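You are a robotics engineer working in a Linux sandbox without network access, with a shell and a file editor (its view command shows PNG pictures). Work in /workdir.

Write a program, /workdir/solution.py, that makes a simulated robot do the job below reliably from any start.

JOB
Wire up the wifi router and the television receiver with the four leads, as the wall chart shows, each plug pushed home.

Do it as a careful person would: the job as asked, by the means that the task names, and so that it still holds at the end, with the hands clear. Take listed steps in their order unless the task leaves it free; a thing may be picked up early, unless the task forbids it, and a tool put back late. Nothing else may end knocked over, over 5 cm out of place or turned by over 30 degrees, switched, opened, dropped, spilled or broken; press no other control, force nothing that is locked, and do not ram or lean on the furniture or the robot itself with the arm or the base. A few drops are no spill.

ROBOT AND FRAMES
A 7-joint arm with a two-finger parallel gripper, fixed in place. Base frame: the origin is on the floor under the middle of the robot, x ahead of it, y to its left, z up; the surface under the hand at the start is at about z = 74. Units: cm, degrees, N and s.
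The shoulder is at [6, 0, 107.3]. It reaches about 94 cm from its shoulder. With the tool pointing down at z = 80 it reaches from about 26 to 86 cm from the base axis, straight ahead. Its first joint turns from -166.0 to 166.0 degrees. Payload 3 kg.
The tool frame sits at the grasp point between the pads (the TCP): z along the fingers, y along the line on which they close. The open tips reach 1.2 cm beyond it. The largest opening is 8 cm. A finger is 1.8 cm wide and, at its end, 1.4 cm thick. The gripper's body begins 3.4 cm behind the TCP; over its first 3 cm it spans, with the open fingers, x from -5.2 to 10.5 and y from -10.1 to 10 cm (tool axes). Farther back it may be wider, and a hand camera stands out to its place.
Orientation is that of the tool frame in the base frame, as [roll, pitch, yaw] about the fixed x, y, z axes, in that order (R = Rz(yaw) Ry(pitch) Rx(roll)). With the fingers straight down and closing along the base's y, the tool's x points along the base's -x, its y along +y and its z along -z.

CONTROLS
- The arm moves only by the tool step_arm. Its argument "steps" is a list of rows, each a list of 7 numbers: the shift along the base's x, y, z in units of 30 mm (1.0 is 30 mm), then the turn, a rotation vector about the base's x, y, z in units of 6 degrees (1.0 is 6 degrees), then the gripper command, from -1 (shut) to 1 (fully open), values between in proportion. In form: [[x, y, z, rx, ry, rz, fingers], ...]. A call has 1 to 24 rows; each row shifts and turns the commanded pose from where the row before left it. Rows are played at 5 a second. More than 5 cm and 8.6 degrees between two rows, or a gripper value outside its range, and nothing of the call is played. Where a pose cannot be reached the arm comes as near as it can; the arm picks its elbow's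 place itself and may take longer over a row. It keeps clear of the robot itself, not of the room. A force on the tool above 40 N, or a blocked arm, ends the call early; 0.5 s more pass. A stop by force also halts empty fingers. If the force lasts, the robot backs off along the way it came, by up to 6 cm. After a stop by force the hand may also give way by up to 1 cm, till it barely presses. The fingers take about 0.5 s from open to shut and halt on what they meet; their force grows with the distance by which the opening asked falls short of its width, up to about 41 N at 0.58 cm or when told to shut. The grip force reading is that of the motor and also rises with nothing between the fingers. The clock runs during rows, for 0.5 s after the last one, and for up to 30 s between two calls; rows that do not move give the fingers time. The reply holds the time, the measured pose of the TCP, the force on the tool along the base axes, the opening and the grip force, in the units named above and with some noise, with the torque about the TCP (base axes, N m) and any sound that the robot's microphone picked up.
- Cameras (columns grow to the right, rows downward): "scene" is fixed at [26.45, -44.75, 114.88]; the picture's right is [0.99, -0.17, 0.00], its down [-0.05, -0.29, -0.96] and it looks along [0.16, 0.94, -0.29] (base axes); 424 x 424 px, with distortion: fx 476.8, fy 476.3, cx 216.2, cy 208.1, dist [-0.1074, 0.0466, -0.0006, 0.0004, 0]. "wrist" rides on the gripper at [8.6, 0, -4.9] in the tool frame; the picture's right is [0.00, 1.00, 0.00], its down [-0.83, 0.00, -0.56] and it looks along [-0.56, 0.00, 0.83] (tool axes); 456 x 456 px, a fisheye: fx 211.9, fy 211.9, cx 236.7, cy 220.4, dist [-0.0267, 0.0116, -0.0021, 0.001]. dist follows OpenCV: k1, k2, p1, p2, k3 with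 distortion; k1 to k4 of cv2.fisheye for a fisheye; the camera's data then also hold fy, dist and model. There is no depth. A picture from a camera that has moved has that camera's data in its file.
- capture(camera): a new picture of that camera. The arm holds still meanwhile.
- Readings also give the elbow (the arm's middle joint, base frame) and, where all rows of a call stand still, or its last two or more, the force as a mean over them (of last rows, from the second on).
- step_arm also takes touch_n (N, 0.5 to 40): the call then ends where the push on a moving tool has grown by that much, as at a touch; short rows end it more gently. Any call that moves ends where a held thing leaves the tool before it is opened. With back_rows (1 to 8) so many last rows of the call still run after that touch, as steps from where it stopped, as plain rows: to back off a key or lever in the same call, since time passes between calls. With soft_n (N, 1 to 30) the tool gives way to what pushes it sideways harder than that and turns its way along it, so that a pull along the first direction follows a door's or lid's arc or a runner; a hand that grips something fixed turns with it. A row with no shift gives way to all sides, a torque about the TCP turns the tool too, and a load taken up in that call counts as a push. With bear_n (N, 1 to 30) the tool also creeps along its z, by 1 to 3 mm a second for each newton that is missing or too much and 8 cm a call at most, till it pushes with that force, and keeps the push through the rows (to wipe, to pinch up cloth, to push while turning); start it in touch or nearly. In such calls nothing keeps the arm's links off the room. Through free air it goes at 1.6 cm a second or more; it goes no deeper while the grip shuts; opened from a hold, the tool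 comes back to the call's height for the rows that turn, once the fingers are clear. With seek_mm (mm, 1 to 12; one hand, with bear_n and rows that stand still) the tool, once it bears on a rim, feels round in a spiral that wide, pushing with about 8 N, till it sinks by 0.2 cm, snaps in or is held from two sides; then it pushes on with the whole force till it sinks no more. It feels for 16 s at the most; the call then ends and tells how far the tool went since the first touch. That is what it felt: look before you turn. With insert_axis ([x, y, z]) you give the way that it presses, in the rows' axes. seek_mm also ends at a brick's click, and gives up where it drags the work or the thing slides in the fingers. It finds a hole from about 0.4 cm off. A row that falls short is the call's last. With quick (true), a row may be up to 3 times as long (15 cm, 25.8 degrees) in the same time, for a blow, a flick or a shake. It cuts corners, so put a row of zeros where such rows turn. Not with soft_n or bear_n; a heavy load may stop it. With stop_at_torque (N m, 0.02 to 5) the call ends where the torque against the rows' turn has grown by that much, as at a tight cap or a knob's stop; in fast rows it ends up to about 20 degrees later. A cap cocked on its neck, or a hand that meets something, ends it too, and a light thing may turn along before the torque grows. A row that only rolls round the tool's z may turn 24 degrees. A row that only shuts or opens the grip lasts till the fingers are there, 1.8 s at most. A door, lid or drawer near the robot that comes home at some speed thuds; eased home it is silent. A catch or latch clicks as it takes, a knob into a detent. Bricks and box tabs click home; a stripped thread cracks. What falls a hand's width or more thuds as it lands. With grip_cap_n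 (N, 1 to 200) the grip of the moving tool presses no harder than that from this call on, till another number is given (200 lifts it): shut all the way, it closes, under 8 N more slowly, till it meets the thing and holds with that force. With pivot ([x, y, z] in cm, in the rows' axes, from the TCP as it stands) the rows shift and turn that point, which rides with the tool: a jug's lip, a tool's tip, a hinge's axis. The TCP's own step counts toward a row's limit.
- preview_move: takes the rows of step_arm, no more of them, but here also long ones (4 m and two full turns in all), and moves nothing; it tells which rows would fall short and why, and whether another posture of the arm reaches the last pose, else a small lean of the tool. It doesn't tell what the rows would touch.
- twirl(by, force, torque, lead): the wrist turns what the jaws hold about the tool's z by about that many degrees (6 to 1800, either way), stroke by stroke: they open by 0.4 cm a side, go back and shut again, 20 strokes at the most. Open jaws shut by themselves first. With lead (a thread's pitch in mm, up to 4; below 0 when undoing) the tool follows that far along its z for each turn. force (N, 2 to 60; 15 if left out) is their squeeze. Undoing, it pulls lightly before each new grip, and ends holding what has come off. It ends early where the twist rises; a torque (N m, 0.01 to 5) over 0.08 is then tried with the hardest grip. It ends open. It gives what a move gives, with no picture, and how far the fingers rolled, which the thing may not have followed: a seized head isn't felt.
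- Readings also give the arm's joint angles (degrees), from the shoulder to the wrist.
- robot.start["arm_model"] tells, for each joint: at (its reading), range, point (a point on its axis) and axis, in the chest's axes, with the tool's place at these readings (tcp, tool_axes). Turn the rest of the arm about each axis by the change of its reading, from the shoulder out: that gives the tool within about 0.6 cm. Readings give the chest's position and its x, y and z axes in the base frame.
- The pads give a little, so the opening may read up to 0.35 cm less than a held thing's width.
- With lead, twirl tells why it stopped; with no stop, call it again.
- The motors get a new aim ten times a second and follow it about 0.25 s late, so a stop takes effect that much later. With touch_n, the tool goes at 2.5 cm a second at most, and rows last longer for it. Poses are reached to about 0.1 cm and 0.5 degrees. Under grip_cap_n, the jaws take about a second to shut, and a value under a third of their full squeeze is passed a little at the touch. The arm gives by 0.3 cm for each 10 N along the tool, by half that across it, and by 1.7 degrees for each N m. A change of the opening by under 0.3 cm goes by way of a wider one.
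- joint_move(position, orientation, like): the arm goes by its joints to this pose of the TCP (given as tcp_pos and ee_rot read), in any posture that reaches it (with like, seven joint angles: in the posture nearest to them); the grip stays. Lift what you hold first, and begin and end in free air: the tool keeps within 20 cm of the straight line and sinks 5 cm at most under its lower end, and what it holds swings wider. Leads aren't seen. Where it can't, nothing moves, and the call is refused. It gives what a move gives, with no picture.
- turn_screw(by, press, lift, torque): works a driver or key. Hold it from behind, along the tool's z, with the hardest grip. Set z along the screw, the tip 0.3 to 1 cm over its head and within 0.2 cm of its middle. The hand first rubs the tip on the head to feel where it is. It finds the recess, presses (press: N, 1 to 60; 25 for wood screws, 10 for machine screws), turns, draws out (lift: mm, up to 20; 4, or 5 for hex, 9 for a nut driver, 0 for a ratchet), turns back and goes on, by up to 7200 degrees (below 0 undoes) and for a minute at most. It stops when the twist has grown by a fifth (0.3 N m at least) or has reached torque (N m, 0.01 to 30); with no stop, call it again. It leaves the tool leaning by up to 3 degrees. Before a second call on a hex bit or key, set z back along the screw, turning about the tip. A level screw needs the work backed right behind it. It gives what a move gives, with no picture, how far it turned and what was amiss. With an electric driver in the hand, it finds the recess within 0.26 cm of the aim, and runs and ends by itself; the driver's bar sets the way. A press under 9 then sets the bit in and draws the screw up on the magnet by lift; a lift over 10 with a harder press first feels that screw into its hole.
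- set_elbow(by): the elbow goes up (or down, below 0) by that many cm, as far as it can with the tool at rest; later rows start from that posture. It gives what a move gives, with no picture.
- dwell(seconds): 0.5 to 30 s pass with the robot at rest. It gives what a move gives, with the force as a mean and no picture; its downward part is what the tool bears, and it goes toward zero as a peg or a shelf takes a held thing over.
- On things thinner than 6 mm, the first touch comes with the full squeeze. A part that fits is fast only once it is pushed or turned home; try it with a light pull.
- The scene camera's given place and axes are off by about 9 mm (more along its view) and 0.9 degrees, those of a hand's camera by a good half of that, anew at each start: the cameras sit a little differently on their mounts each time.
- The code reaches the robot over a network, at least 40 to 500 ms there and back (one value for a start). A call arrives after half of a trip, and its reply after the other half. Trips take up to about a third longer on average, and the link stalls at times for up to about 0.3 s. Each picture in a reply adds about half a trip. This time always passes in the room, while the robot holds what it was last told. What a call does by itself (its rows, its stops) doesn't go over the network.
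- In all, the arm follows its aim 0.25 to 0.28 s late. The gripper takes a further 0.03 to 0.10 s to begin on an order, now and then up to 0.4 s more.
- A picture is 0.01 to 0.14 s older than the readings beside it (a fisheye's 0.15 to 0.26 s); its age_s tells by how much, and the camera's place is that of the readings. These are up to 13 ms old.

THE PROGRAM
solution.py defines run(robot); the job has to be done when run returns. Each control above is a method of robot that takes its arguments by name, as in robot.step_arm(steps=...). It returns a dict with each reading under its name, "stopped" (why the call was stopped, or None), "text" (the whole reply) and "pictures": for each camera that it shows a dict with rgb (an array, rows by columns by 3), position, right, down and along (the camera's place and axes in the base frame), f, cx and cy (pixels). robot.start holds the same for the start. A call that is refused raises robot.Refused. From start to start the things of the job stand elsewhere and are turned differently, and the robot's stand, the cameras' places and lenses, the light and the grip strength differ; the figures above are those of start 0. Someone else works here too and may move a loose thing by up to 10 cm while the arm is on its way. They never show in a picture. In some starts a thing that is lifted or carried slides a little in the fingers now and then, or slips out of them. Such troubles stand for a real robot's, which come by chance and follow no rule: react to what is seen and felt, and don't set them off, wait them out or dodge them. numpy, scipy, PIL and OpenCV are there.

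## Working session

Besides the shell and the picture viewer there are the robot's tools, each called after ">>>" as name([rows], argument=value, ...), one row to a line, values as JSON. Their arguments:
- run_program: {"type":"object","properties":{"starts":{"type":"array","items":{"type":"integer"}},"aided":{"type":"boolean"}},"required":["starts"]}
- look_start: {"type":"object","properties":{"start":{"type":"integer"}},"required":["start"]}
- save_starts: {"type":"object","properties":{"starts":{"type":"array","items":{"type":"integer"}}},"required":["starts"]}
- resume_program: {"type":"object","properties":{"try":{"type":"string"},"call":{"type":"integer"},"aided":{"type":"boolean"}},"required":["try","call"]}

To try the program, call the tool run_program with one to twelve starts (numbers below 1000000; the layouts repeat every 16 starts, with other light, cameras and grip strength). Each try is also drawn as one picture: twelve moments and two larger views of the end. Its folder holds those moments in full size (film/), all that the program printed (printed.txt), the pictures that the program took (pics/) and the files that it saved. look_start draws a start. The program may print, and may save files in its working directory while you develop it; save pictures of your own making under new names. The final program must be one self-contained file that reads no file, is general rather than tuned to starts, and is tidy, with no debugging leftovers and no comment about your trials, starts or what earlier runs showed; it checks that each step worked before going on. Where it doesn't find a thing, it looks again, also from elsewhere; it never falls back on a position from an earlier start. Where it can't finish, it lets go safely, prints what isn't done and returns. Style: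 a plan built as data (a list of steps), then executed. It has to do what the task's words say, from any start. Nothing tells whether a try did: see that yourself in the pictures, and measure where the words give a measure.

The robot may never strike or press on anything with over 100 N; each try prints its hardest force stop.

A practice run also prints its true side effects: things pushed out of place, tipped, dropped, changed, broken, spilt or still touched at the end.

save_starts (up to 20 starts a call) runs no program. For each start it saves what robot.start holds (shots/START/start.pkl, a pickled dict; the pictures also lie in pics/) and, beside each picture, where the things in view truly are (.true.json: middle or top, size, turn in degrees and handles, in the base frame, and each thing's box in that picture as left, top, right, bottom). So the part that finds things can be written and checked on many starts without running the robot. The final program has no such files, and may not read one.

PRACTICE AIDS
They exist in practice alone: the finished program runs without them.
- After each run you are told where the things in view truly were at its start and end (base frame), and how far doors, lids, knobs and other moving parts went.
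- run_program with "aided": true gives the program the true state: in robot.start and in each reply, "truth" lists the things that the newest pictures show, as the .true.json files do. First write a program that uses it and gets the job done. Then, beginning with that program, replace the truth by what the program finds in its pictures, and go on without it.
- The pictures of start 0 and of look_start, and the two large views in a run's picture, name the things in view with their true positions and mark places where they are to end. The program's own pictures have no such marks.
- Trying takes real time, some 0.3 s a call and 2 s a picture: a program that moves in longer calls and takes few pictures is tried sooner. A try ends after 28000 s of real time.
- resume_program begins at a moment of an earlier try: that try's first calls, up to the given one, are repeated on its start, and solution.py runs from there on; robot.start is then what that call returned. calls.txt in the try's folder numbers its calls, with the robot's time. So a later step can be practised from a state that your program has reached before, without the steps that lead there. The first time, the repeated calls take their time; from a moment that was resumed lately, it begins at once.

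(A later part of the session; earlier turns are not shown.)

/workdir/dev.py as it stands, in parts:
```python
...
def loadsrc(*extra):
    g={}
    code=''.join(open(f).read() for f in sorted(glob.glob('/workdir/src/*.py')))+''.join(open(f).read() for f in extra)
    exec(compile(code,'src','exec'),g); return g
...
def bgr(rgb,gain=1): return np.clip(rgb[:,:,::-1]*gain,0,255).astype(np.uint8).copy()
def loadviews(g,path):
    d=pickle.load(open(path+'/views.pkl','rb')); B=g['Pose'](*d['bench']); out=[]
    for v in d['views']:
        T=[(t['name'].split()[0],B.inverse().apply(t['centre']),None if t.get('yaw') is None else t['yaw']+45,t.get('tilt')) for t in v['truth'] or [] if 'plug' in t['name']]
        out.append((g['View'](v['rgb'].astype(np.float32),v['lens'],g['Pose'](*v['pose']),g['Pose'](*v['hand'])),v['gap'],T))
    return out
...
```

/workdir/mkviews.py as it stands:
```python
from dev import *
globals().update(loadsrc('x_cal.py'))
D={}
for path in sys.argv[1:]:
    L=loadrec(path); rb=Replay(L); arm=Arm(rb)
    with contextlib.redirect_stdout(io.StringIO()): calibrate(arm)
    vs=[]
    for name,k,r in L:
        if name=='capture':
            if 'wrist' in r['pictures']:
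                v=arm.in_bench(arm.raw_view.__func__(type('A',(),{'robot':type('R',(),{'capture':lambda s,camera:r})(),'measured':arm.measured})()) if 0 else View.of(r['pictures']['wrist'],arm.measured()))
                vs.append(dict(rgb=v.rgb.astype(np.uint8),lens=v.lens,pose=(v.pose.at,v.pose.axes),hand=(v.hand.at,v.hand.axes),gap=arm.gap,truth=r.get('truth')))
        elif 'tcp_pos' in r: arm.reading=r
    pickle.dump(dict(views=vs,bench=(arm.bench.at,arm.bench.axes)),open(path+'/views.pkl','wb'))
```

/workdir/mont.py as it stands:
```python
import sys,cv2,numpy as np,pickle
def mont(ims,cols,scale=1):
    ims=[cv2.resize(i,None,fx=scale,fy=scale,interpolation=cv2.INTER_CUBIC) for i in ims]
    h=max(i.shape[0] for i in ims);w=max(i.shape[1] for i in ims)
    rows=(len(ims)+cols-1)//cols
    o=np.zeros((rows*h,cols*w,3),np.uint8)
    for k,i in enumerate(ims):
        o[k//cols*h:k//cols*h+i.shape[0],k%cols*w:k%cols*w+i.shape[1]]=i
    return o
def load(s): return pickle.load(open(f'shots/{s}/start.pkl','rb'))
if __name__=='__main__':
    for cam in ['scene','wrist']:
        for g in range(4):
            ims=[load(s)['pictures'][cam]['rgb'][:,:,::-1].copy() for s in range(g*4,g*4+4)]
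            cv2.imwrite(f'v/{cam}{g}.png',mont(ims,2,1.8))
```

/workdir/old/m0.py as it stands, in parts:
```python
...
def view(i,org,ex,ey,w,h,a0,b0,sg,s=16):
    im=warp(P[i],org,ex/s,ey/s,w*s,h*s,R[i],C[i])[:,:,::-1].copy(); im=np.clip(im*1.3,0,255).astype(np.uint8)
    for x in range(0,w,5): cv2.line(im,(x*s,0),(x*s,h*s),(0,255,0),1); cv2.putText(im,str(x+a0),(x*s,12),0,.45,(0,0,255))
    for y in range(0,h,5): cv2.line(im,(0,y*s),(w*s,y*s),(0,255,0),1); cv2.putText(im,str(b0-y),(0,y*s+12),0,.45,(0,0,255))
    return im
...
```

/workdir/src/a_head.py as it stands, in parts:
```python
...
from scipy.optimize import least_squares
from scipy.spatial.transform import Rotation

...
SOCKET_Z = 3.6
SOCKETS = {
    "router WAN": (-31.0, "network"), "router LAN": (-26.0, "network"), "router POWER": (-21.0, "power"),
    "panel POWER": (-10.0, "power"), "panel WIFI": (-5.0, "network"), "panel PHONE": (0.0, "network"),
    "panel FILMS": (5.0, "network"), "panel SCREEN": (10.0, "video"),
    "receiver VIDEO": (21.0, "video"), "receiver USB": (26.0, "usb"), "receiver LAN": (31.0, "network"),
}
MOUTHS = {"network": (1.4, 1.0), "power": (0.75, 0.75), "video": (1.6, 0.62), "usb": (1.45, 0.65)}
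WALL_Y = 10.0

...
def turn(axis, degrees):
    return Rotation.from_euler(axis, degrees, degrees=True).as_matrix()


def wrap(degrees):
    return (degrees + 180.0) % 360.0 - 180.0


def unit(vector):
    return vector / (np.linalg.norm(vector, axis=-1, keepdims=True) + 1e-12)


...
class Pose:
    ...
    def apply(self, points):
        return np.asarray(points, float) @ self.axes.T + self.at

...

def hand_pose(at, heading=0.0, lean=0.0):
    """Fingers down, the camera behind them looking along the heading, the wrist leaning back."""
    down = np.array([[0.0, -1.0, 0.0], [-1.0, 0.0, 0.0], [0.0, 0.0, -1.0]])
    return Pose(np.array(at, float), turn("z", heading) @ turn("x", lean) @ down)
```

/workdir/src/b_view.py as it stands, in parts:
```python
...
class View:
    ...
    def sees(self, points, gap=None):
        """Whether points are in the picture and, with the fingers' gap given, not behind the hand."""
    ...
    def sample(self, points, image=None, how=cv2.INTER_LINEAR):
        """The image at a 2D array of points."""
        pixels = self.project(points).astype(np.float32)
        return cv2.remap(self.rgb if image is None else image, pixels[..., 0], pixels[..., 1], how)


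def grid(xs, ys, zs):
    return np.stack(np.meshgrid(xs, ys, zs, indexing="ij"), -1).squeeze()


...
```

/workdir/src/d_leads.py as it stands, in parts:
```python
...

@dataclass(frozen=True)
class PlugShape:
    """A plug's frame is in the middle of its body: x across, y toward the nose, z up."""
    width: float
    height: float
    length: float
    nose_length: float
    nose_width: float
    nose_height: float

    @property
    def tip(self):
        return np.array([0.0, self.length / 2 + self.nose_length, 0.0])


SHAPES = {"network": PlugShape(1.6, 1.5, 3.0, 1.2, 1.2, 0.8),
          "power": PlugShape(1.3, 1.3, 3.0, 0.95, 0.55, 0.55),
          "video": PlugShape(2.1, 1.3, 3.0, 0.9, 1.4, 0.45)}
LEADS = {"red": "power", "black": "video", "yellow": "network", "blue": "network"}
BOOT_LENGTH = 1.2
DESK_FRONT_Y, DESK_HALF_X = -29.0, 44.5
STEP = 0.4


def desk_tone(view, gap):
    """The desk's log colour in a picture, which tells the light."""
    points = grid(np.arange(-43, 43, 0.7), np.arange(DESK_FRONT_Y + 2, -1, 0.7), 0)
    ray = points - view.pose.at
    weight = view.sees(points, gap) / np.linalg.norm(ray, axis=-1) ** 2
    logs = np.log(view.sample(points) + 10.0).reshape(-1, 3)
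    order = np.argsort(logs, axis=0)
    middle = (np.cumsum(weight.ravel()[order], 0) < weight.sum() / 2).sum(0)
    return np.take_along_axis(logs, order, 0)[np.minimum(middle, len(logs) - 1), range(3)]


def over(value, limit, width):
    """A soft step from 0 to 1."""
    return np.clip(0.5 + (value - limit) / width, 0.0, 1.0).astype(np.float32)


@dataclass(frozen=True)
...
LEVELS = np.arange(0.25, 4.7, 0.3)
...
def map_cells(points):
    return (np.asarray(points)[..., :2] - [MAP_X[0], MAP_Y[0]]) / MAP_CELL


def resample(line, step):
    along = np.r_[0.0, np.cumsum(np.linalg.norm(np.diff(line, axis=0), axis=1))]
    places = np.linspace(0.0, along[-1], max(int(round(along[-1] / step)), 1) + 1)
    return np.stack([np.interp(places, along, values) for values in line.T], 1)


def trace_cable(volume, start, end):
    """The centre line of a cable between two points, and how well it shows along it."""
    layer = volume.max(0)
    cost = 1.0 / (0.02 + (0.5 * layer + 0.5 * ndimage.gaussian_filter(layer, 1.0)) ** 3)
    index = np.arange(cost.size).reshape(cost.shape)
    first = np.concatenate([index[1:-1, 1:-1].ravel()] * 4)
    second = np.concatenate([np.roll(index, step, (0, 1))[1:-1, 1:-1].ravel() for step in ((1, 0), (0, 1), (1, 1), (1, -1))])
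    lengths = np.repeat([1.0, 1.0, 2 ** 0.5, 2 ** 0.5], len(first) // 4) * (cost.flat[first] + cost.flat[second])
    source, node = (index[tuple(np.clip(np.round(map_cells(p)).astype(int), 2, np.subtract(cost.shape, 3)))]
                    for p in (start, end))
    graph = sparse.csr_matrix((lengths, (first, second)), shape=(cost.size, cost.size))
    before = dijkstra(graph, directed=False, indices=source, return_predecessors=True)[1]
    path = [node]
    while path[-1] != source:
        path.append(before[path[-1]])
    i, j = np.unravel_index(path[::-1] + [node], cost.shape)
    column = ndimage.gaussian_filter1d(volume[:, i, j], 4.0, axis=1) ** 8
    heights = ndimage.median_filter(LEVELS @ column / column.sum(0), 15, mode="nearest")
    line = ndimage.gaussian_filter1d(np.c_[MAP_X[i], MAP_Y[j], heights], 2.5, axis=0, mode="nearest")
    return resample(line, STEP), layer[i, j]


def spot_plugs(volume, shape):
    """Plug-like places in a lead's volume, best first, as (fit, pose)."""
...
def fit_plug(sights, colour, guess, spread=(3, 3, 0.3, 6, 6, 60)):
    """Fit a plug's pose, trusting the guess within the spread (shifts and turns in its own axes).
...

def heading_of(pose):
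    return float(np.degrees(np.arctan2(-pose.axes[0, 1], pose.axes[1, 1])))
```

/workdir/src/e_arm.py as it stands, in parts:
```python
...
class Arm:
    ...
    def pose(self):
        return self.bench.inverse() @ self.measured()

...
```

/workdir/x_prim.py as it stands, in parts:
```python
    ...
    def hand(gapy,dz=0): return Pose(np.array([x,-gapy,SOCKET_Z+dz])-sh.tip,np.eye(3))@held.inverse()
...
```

View /workdir/v/a.png

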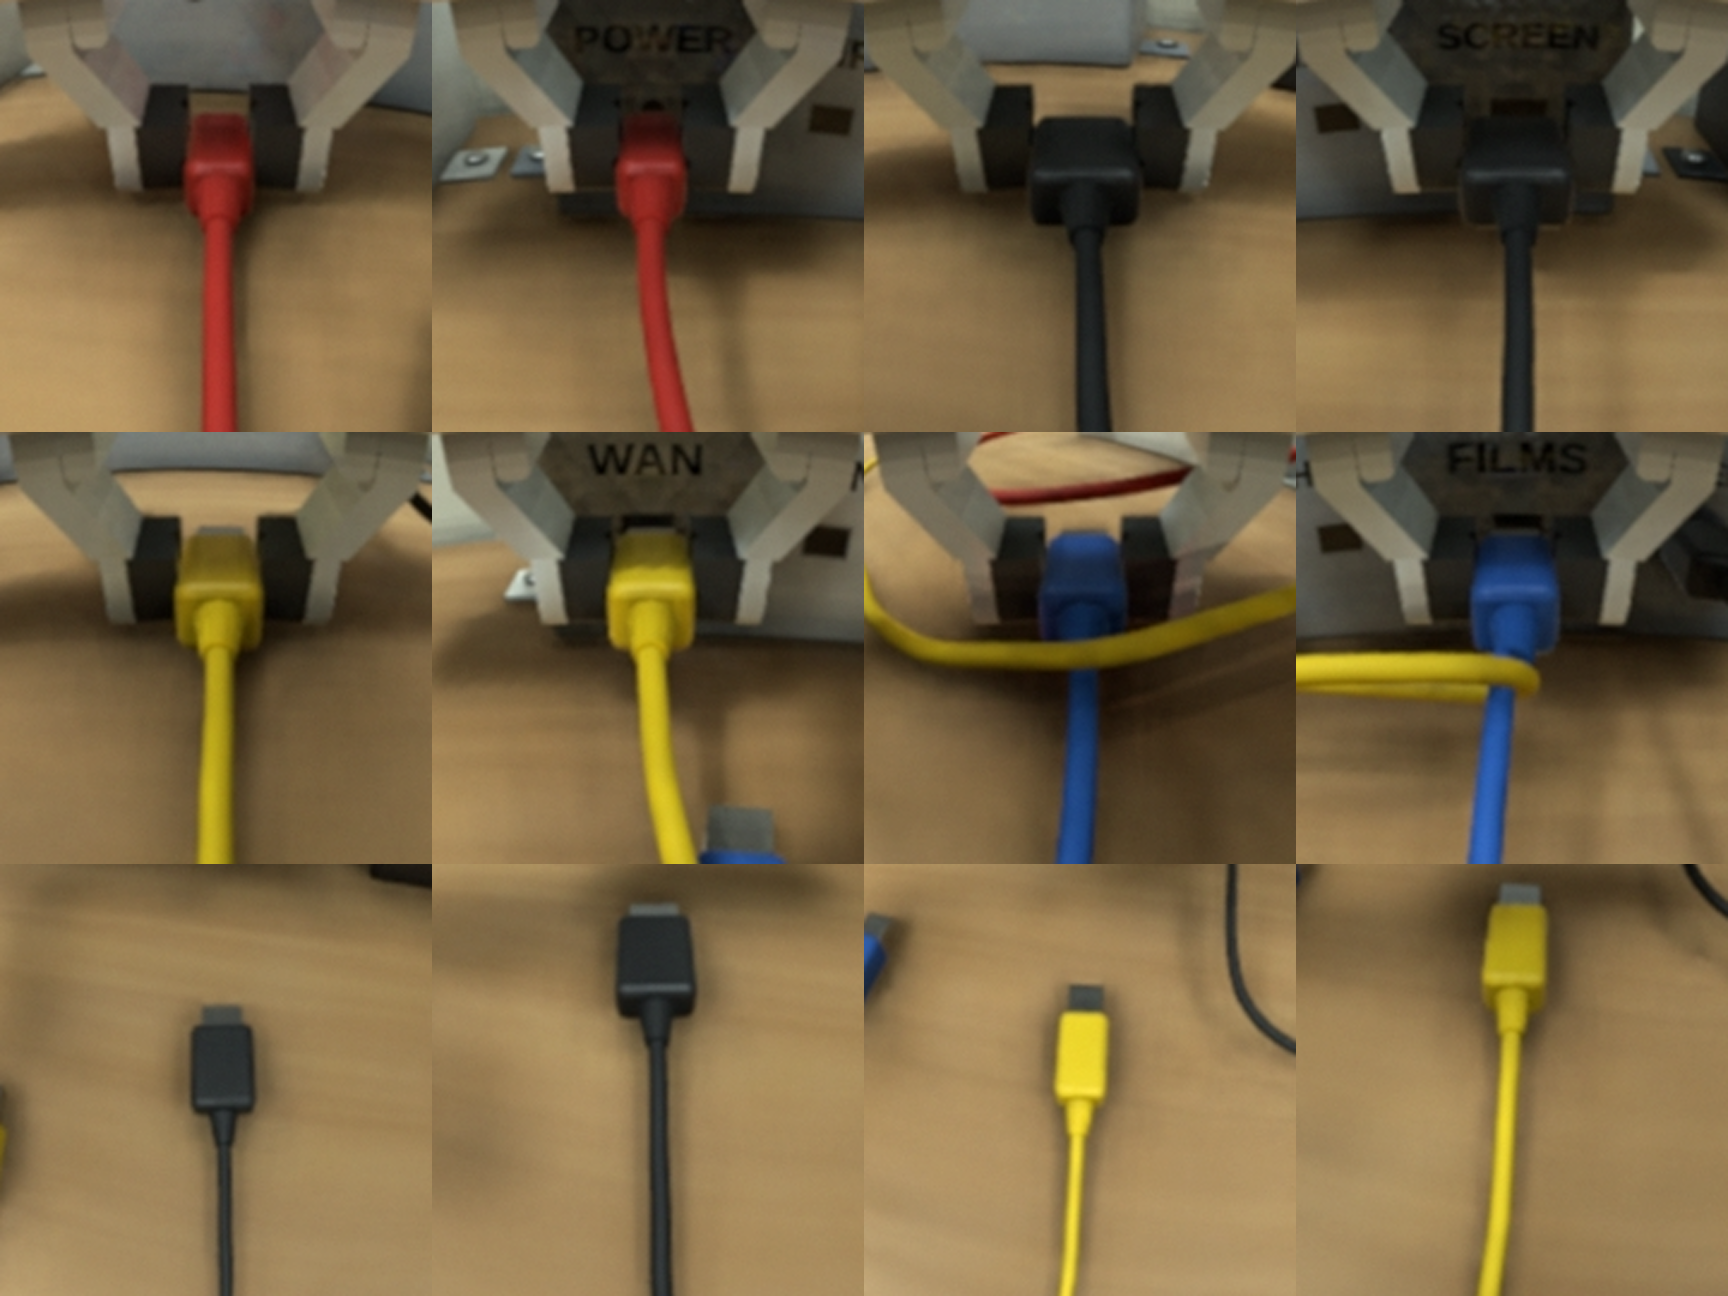

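```bash
cd /workdir && python mkviews.py runs/009_start9 && python - <<'EOF'
from dev import *
g=loadsrc(); globals().update(g)
V=loadviews(g,'runs/009_start9'); ims=[]; k=14
for v,gap,T in V[8:10]:
    P=grid(np.arange(-32,32,1/k),WALL_Y,np.arange(27,9,-1/k)).transpose(1,0,2)
    im=bgr(v.sample(P,how=cv2.INTER_CUBIC),1.2); im[~v.sees(P,gap)]//=3
    for n,(x,_) in SOCKETS.items(): cv2.rectangle(im,(int((x*.818-.6+32)*k),int((27-18.2)*k)),(int((x*.818+.6+32)*k),int((27-17.2)*k)),(0,255,0))
    ims.append(im)
cv2.imwrite('v/a.png',mont(ims,1,1.3))
EOF
```

```text
(no output)
```

View /workdir/v/a.png

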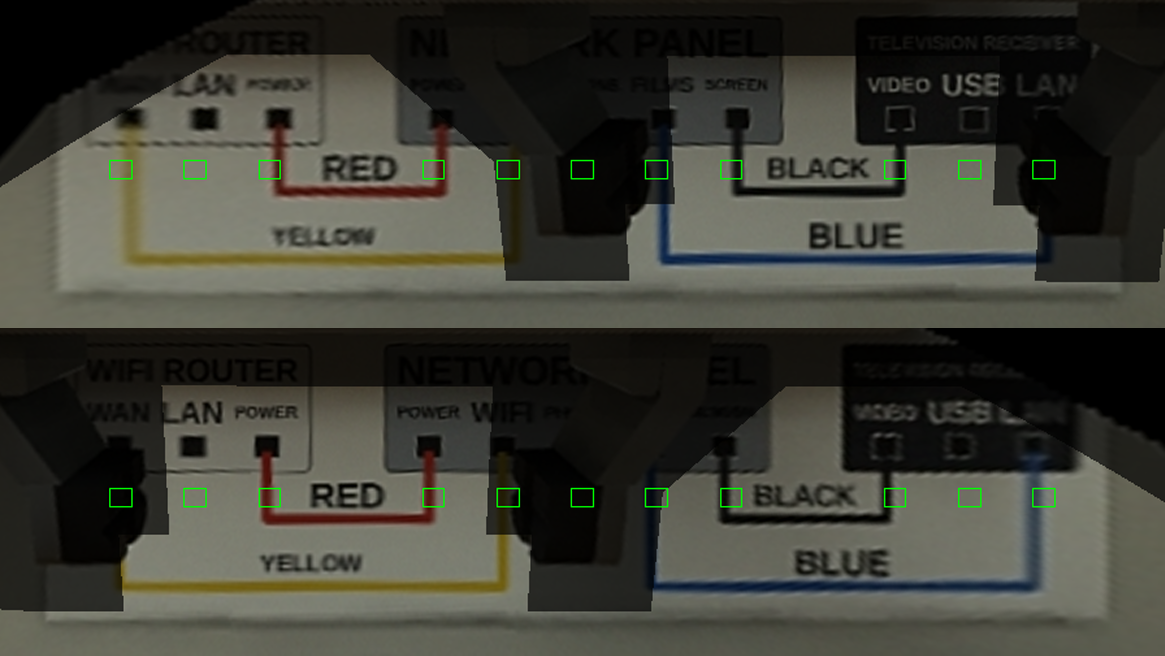

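```bash
cd /workdir && python - <<'EOF'
s=open('src/a_head.py').read()
s=s.replace('WALL_Y = 10.0','WALL_Y = 10.5\nCHART_SCALE = 0.818\nCHART_LINES_Z = (17.2, 18.3)')
s=s.replace('''def hand_pose(at, heading=0.0, lean=0.0):
    """Fingers down, the camera behind them looking along the heading, the wrist leaning back."""''','''def hand_pose(at, heading=0.0, lean=0.0, bank=0.0):
    """Fingers down, the camera behind them looking along the heading, the wrist leaning back and to the right."""''')
s=s.replace('turn("x", lean) @ down','turn("x", lean) @ turn("y", bank) @ down')
s=s.replace('from scipy.spatial.transform','from scipy.spatial import cKDTree\nfrom scipy.spatial.transform')
s=s.replace('''@dataclass(frozen=True)
class Pose:''','''def cross(a, b):
    return a[..., 0] * b[..., 1] - a[..., 1] * b[..., 0]


def heading_of(direction):
    return np.degrees(np.arctan2(-direction[..., 0], direction[..., 1]))


@dataclass(frozen=True)
class Pose:''')
open('src/a_head.py','w').write(s)
s=open('src/c_bench.py').read()
s+='''def chart_line(view, name):
    """The colour of the line that the wall chart draws down from a socket, or None."""
    x = CHART_SCALE * SOCKETS[name][0]
    strip = np.log(view.sample(grid(np.arange(x - 1.1, x + 1.1, 0.1), WALL_Y, np.linspace(*CHART_LINES_Z, 6))) + 10.0)
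    ink = np.quantile(strip.reshape(-1, 3), 0.75, axis=0) - strip
    strength = np.sort(ink.max(2), 1)[:, 1]
    if strength.max() < 0.3:
        return None
    absorbed = unit(ink[strength.argmax()].mean(0))
    return max(CHART_INKS, key=lambda colour: absorbed @ unit(np.array(CHART_INKS[colour])))


def read_chart(views):
    """For each lead its two sockets, the left one first; None unless the reading makes sense."""
    lines = {name: chart_line(min(views, key=lambda view: abs(view.pose.at[0] - CHART_SCALE * x)), name)
             for name, (x, _) in SOCKETS.items()}
    wiring = {colour: [name for name in SOCKETS if lines[name] == colour] for colour in LEADS}
    fits = all([SOCKETS[name][1] for name in names] == [LEADS[colour]] * 2 for colour, names in wiring.items())
    return wiring if fits else None


'''
open('src/c_bench.py','w').write(s)
s=open('src/a_head.py').read()
s=s.replace('CHART_LINES_Z = (17.2, 18.3)','CHART_LINES_Z = (17.2, 18.3)\nCHART_INKS = {"red": (0.1, 1.0, 1.0), "black": (1.0, 1.0, 1.0), "yellow": (0.0, 0.2, 1.0), "blue": (1.0, 0.5, 0.0)}')
open('src/a_head.py','w').write(s)
s=open('src/d_leads.py').read()
s=s[:s.index('def heading_of')]
s=s.replace('BOOT_LENGTH = 1.2\n','CABLE_LENGTHS = {"red": 27.8, "black": 27.8, "yellow": 47.7, "blue": 47.7}\nCABLE_RADIUS = 0.27\nBOOT_LENGTH = 1.2\n')
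s=s.replace('''        return np.array([0.0, self.length / 2 + self.nose_length, 0.0])
''','''        return np.array([0.0, self.length / 2 + self.nose_length, 0.0])

    @property
    def tail(self):
        return np.array([0.0, -self.length / 2 - BOOT_LENGTH, 0.0])
''')
s=s.replace('''    """The centre line of a cable between two points, and how well it shows along it."""''','''    """The centre line of a cable between two points, and the share of it that shows."""''').replace('return resample(line, STEP), layer[i, j]','return resample(line, STEP), float((layer[i, j] > 0.4).mean())')
s+='''@dataclass(frozen=True)
class Lead:
    """A lead's plugs, the left one first, whether each is in its socket, and the line from one to the other."""
    colour: str
    plugs: tuple
    seated: tuple
    line: np.ndarray

    @property
    def shape(self):
        return SHAPES[LEADS[self.colour]]

    def outline(self, skip=None):
        """Points on the lead, each standing for a ball of the cable's radius; skip leaves out those near a place."""
        shape = self.shape
        half = np.array([shape.width, shape.length, shape.height]) / 2 - CABLE_RADIUS
        body = grid(np.linspace(-half[0], half[0], 3), np.linspace(-half[1], half[1], 5), half[2]).reshape(-1, 3)
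        nose = shape.tip + grid([-shape.nose_width / 4, shape.nose_width / 4], [-0.8, -CABLE_RADIUS], 0.1).reshape(-1, 3)
        parts = [plug.apply(np.vstack([body, nose])) for plug in self.plugs]
        points = np.vstack([parts[0], self.line, parts[1]])
        places = np.r_[np.zeros(len(parts[0])), np.arange(len(self.line)), np.full(len(parts[1]), len(self.line) - 1)]
        return points if skip is None else points[np.abs(places - skip) * STEP > 3.6]


def seated_pose(colour, socket):
    return Pose(np.array([SOCKETS[socket][0], -SHAPES[LEADS[colour]].length / 2, SOCKET_Z]), np.eye(3))


def nearest_sights(sights, point, count):
    def awkwardness(sight):
        ray = sight.view.pose.at - point
        return np.linalg.norm(ray[:2]) / ray[2] + 5.0 * (not sight.view.sees(point[None], sight.gap)[0])
    return sorted(sights, key=awkwardness)[:count]


def find_lead(sights, volume, colour, sockets):
    """The lead of a colour, or None where no two plugs are joined by a cable of the right length."""
    shape = SHAPES[LEADS[colour]]
    homes = [seated_pose(colour, socket) for socket in sockets]
    seated = []
    for home in homes:
        points = home.apply(np.linspace(shape.tail, (0, -shape.length / 2, 0), 6))
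        cells = [(points[:, 2] - LEVELS[0]) / (LEVELS[1] - LEVELS[0]), *map_cells(points).T]
        seated.append(bool(ndimage.map_coordinates(volume, cells, order=1).mean() > 0.6))
    taken = [home for home, there in zip(homes, seated) if there]
    spots = [spot for _, spot in spot_plugs(volume, shape)
             if all(np.linalg.norm((spot.at - home.at)[:2]) > 3.0 for home in taken)] if len(taken) < 2 else []
    loose = []
    for spot in spots[:4]:
        plug, overlap = fit_plug(nearest_sights(sights, spot.at, 3), colour, spot, (1, 1, 0.5, 8, 8, 20))
        if overlap > 0.62:
            loose.append(plug)
        if len(loose) + len(taken) == 2:
            break
    else:
        if len(taken) < 2:
            return None
    plugs = [home if there else loose.pop() for home, there in zip(homes, seated)]
    cable, shown = trace_cable(volume, *(plug.apply(shape.tail) for plug in plugs))
    if shown < 0.6 or abs(len(cable) * STEP / CABLE_LENGTHS[colour] - 1) > 0.25:
        return None
    line = resample(np.vstack([plugs[0].at, plugs[0].apply(shape.tail), cable[2:-2],
                               plugs[1].apply(shape.tail), plugs[1].at]), STEP)
    bends = wrap(np.diff(heading_of(np.diff(line[::3], axis=0)))).sum()
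    if not taken and bends + 3.0 * (line[-1, 0] - line[0, 0]) < 0:
        plugs, line = plugs[::-1], line[::-1]
    return Lead(colour, tuple(plugs), tuple(seated), line)


@dataclass(frozen=True)
class Crossing:
    upper: str
    lower: str
    at: np.ndarray


def find_crossings(sights, first, second):
    """Where two leads cross, and which is on top there."""
    a, b = first.line[:, None], second.line[None]
    steps_a, steps_b, between = np.diff(a, axis=0), np.diff(b, axis=1), b[:, :-1] - a[:-1]
    slant = cross(steps_a, steps_b) + 1e-12
    shares = np.array([cross(between, steps_b), cross(between, steps_a)]) / slant
    crossings = []
    for i, j in np.argwhere(((shares >= 0) & (shares < 1)).all(0)):
        at = first.line[i] + shares[0, i, j] * steps_a[i, 0]
        rise = at[2] - second.line[j, 2]
        at[2] = max(at[2], second.line[j, 2], 0.65)
        if abs(rise) < 1.0:
            rise = 0.0
            for sight in nearest_sights(sights, at, 3):
                middle = np.log(sight.view.sample(at[None, None])[0] + 10.0)
                for sign, line, k in ((-1, first.line, i), (1, second.line, j)):
                    beside = line[np.clip(k + np.array([-4, -3, 4, 5]), 0, len(line) - 1)]
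                    rise += sign * np.linalg.norm(np.log(sight.view.sample(beside[None])[0] + 10.0) - middle, axis=1).min()
        colours = first.colour, second.colour
        crossings.append(Crossing(*(colours if rise > 0 else colours[::-1]), at))
    return crossings


'''
open('src/d_leads.py','w').write(s)
EOF
git init -q 2>/dev/null; mv src/e_arm.py src/f_arm.py
cat > src/e_plan.py <<'EOF'
# ---------------------------------------------------------------------------------- making room

NODE_SPACING = 1.8
STIFFNESS = 900.0
PLUG_DRAG = 8.0
GRIP_BACK = 0.3
PLUG_GRIP_Z = 1.5
FINGERTIP = 1.2
CABLE_OPENING = 1.5
HAND_CORNERS = np.array([(side * across, ahead) for side in (-1, 1)
                         for across, ahead in ((10.1, 2.4), (3.0, 5.0), (10.1, -3.4), (3.0, -10.8))])


def follow(nodes, pinned, held, moves):
    """Foresee a cable's shapes as pairs of its nodes are led along: stiff, of fixed length, dragging on the desk.

    held gives the first node of the pair for each trial, moves its shift for each step and trial."""
    count, trials = len(nodes), len(held)
    differ = np.diff(np.eye(count), axis=0)
    lengths = np.linalg.norm(differ @ nodes, axis=1)
    rest = np.radians(wrap(np.diff(heading_of(differ @ nodes))))
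    stiffness = np.sqrt(STIFFNESS / NODE_SPACING * np.r_[10.0, np.ones(count - 4), 10.0])
    drag = np.r_[PLUG_DRAG, np.full(count - 2, NODE_SPACING), PLUG_DRAG]
    led = np.abs(np.arange(count) - held[:, None] - 0.5) < 1
    fixed = led | np.r_[[pinned[0]] * 2, [False] * (count - 4), [pinned[1]] * 2]
    shapes, slid = [np.tile(nodes, (trials, 1, 1))], np.full((trials, count), 0.5)
    for move in moves:
        goal = shapes[-1] + led[..., None] * move[:, None]
        shape = shapes[-1]
        for _ in range(3):
            edges = differ @ shape
            sizes = np.linalg.norm(edges, axis=-1, keepdims=True)
            stretch, swing = ((differ[:, :, None] * rates[:, :, None]).reshape(trials, count - 1, -1)
                              for rates in (edges / sizes, edges[..., ::-1] * [-1, 1] / sizes ** 2))
            rates = np.hstack([40.0 * stretch, stiffness[:, None] * np.diff(swing, axis=1)])
            strain = np.hstack([40.0 * (sizes[..., 0] - lengths),
                                stiffness * (np.radians(wrap(np.diff(heading_of(edges)))) - rest)])
            hold = np.repeat(np.where(fixed, 1e5, drag / slid), 2, axis=1)
            pull = hold * (goal - shape).reshape(trials, -1) - (strain[:, None] @ rates)[:, 0]
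            matrix = rates.transpose(0, 2, 1) @ rates + hold[..., None] * np.eye(2 * count)
            shape = shape + np.linalg.solve(matrix, pull[..., None]).reshape(shape.shape)
            slid = np.linalg.norm(shape - shapes[-1], axis=-1) + 0.05
        shapes.append(shape)
    return np.array(shapes[1:])


def finger_room(at, ahead, opening, tips_z, things):
    """How far the fingers, coming down at each place, stay from the nearest of the things."""
    things = things[things[:, 2] + CABLE_RADIUS > tips_z - 0.15]
    if not len(things):
        return np.full(len(at), 9.0)
    offsets, above = things[:, :2] - at[:, None], things[:, 2] + CABLE_RADIUS - tips_z
    along = np.abs((offsets * ahead[:, None]).sum(-1)) - 0.9 - 0.08 * above
    across = np.abs(cross(offsets, ahead[:, None])) - opening / 2 - 1.4 - np.clip(above - 1.8, 0.0, 3.0)
    room = np.hypot(along.clip(0), across.clip(0)) + np.maximum(along, across).clip(max=0)
    return room.min(1) - CABLE_RADIUS


def box_room(at, ahead):
    """How far the hand, gripping on the desk, stays in front of the boxes."""
    return -at[:, 1] - (ahead * [-1, 1] @ HAND_CORNERS.T).max(1)


def short_of(margins, wanted):
    return np.clip(wanted - np.asarray(margins), 0.0, None)


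@dataclass(frozen=True)
class Drag:
    """Take a cable at a place, lift it so far and move it along."""
    colour: str
    at: np.ndarray
    heading: float
    lift: float
    shift: np.ndarray


@dataclass(frozen=True)
class Scene:
    """The leads as last seen, and what follows from that for the hand."""
    leads: dict
    crossings: list
    wiring: dict
    shoulder: np.ndarray

    def others(self, colour):
        return [lead for lead in self.leads.values() if lead.colour != colour]

    def things(self, colour):
        return np.vstack([lead.outline() for lead in self.others(colour)])

    def lies_on(self, upper, lower):
        return any((crossing.upper, crossing.lower) == (upper, lower) for crossing in self.crossings)

    def nodes(self, colour):
        return resample(self.leads[colour].line, NODE_SPACING)

    def distance(self, colour, points):
        """How far points lie from a lead, seen from above."""
        return np.minimum(cKDTree(self.leads[colour].line[:, :2]).query(points, distance_upper_bound=5.0)[0], 5.0)

    def plug_margins(self, colour, end, shapes, things):
        """For each shape of a lead, by how much a plug meets each need for being picked up; below zero it fails."""
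        ordered = shapes[:, ::-1] if end else shapes
        ahead = unit(ordered[:, 0] - ordered[:, 1])
        at = ordered[:, 0] - GRIP_BACK * ahead
        route = np.linspace(at, np.tile([SOCKETS[self.wiring[colour][end]][0], -6.0], (len(at), 1)), 40, axis=1)
        hooked = np.zeros(len(at), bool)
        for other in self.others(colour):
            if all(other.seated) and not (self.lies_on(colour, other.colour) and not self.lies_on(other.colour, colour)):
                hooked |= (self.distance(other.colour, shapes).min(1) < 1.0) & (self.distance(other.colour, route).min(1) < 1.0)
        opening = self.leads[colour].shape.width + 0.9
        return np.array([finger_room(at, ahead, opening, PLUG_GRIP_Z - FINGERTIP, things) - 0.2,
                         box_room(at, ahead) - 0.2,
                         0.5 * (np.linalg.norm(at - self.shoulder, axis=1) - 37.0),
                         np.minimum(at[:, 1] - DESK_FRONT_Y, DESK_HALF_X - np.abs(at[:, 0])) - 1.5,
                         0.1 * (80.0 - np.abs(heading_of(ahead))),
                         np.where(hooked, -3.0, 3.0)])

    def is_free(self, colour, end):
        """Whether a plug lies level where it can be picked up and carried to its socket."""
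        lead = self.leads[colour]
        plug = lead.plugs[end]
        things = np.vstack([self.things(colour), lead.outline(skip=end * (len(lead.line) - 1))])
        level = plug.at[2] < lead.shape.height / 2 + 0.6 and plug.axes[2, 2] > np.cos(np.radians(18))
        return level and self.plug_margins(colour, end, self.nodes(colour)[None, :, :2], things).min() > 0

    def plugs_cost(self, colour, shapes, weights):
        """How badly the loose plugs of each shape of a lead lie."""
        things = self.things(colour)[::2]
        return sum(weight * short_of(self.plug_margins(colour, end, shapes, things), 1.8).sum(0)
                   for end, weight in enumerate(weights) if not self.leads[colour].seated[end])

    def grips(self, colour):
        """The places where the fingers can take a cable, as (node, hand's place, direction, room)."""
        lead, nodes, found = self.leads[colour], self.nodes(colour), []
        for node in range(2, len(nodes) - 3):
            at = (nodes[node] + nodes[node + 1]) / 2
            at[2] = max(FINGERTIP + 0.1, at[2] - 0.3)
            ahead = unit((nodes[node + 1] - nodes[node])[:2])
            ahead *= 1 if ahead @ [-0.15, 1.0] > 0 else -1
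            things = np.vstack([self.things(colour), lead.outline(skip=(node + 0.5) * NODE_SPACING / STEP)])
            room = min(finger_room(at[None, :2], ahead[None], CABLE_OPENING, at[2] - FINGERTIP, things)[0],
                       box_room(at[None, :2], ahead[None])[0])
            held_by_socket = any(seated and span * NODE_SPACING < 13.0
                                 for seated, span in zip(lead.seated, (node, len(nodes) - 2 - node)))
            on_desk = at[1] > DESK_FRONT_Y - 0.3 and np.linalg.norm(at[:2] - self.shoulder) > 29.0
            if room > 0.25 and on_desk and not held_by_socket:
                found.append((node, at, ahead, room))
        return found

    def best_drag(self, colour, cost_of, shunned=()):
        """The drag of a lead that leads to the shape of least cost, or None."""
        lead, nodes = self.leads[colour], self.nodes(colour)[:, :2]
        unders = [crossing.at[:2] for crossing in self.crossings if crossing.lower == colour]
        directions = turn("z", np.arange(0.0, 360.0, 15.0)[:, None])[:, :2, 0]
        distances = np.arange(2.0, 47.0, 2.0)
        shifts = distances[:, None, None] * directions
        best, grips = (np.inf, None), self.grips(colour)
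        for node, at, ahead, room in grips[::1 + len(grips) // 12]:
            hop = all(np.linalg.norm(place - at[:2]) > 14.0 for place in unders)
            places = (at[:2] + shifts).reshape(-1, 2)
            aheads = np.tile(ahead, (len(places), 1))
            blocking = [other.outline() for other in self.others(colour)
                        if not hop or (any(other.seated) and not self.lies_on(colour, other.colour))]
            middles = places - np.tile(directions, (len(distances), 1))
            clear = np.min([box_room(places, aheads), places[:, 1] - DESK_FRONT_Y - 0.5, DESK_HALF_X - np.abs(places[:, 0]),
                            *(finger_room(p, aheads, 0.5, 0.3, things) - 0.2 for things in blocking for p in (places, middles))], 0)
            clear = np.minimum.accumulate(clear.reshape(shifts.shape[:2])).ravel() > 0
            clear &= finger_room(places, aheads, CABLE_OPENING, 0.3, self.things(colour)) > 0.1
            for seated, index, span in zip(lead.seated, (0, -1), (node, len(nodes) - 2 - node)):
                if seated:
                    clear &= np.linalg.norm(places - nodes[index] + [0, 4], axis=1) < (span * NODE_SPACING - 4) * 0.92
            if not clear.any():
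                continue
            steps = clear.nonzero()[0].max() // len(directions) + 1
            shapes = follow(nodes, lead.seated, np.full(len(directions), node), [2.0 * directions] * steps)
            shapes, moved = shapes.reshape(-1, *nodes.shape)[clear[:steps * len(directions)]], shifts.reshape(-1, 2)[clear]
            loose = shapes[:, [index for index, seated in zip((0, -1), lead.seated) if not seated]]
            cost = cost_of(shapes) + 0.04 * np.linalg.norm(moved, axis=1) + short_of(room, 0.8)
            cost += 3.0 * short_of([loose[..., 1] - DESK_FRONT_Y, DESK_HALF_X - np.abs(loose[..., 0]), -loose[..., 1]], 4.0).sum((0, 2))
            cost += 0.5 * short_of(shapes[..., 1].min(1), DESK_FRONT_Y - 2.0)
            cost += 0.15 * short_of(np.linalg.norm(at[:2] - self.shoulder), 38.0)
            cost += sum(3.0 * (np.linalg.norm(at - place) < 3.0) for place in shunned)
            for other in self.others(colour):
                if not any(other.seated) and not self.lies_on(colour, other.colour):
                    cost += short_of(self.distance(other.colour, shapes).min(1), 1.5)
            if cost.min() < best[0]:
                best = cost.min(), Drag(colour, at, float(heading_of(ahead)), 4.0 if hop else 0.3, moved[cost.argmin()])
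        return best[1]


EOF
cat > t_model.py <<'EOF'
from dev import *
g=loadsrc(); 
L=pickle.load(open('runs/009_start9/lines.pkl','rb'))
def full(l):
    a=g['unit'](l[0]-l[4]); b=g['unit'](l[-1]-l[-5]); return g['resample'](np.vstack([l[0]+2.7*a,l,l[-1]+2.7*b])[:,:2],1.8)
for st in (300,600,1000,2000,4000):
  out=[]
  for w in (2,5,10,20):
    g['STIFFNESS']=st; g['PLUG_DRAG']=w; e=[]
    for j,c in ((0,'blue'),(2,'blue'),(4,'yellow')):
        i,by,_,_=L[j+1]; a=full(L[j][c]); b=full(L[j+2][c]); n=int((i*.4+2.7)/1.8)
        s=g['follow'](a,(False,False),np.array([n]),[np.array([by])/4]*4)[-1,0]
        b=np.stack([np.interp(np.linspace(0,1,len(a)),np.linspace(0,1,len(b)),v) for v in b.T],1)
        e.append(np.sqrt(((s-b)**2).sum(1).mean()))
    out.append(np.round(e,2))
  print(st,*out)
EOF
python t_model.py
```

```text
300 [1.   2.45 1.09] [1.11 2.46 0.98] [1.32 2.47 1.07] [1.64 2.5  1.4 ]
600 [0.74 1.96 0.92] [0.82 1.96 0.73] [1.01 1.96 0.73] [1.37 1.98 1.06]
1000 [0.59 1.48 0.86] [0.61 1.47 0.65] [0.76 1.46 0.57] [1.11 1.46 0.83]
2000 [0.53 0.83 0.81] [0.47 0.78 0.64] [0.49 0.75 0.49] [0.7  0.73 0.54]
4000 [0.63 0.49 0.77] [0.56 0.43 0.69] [0.49 0.4  0.57] [0.46 0.39 0.43]
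```

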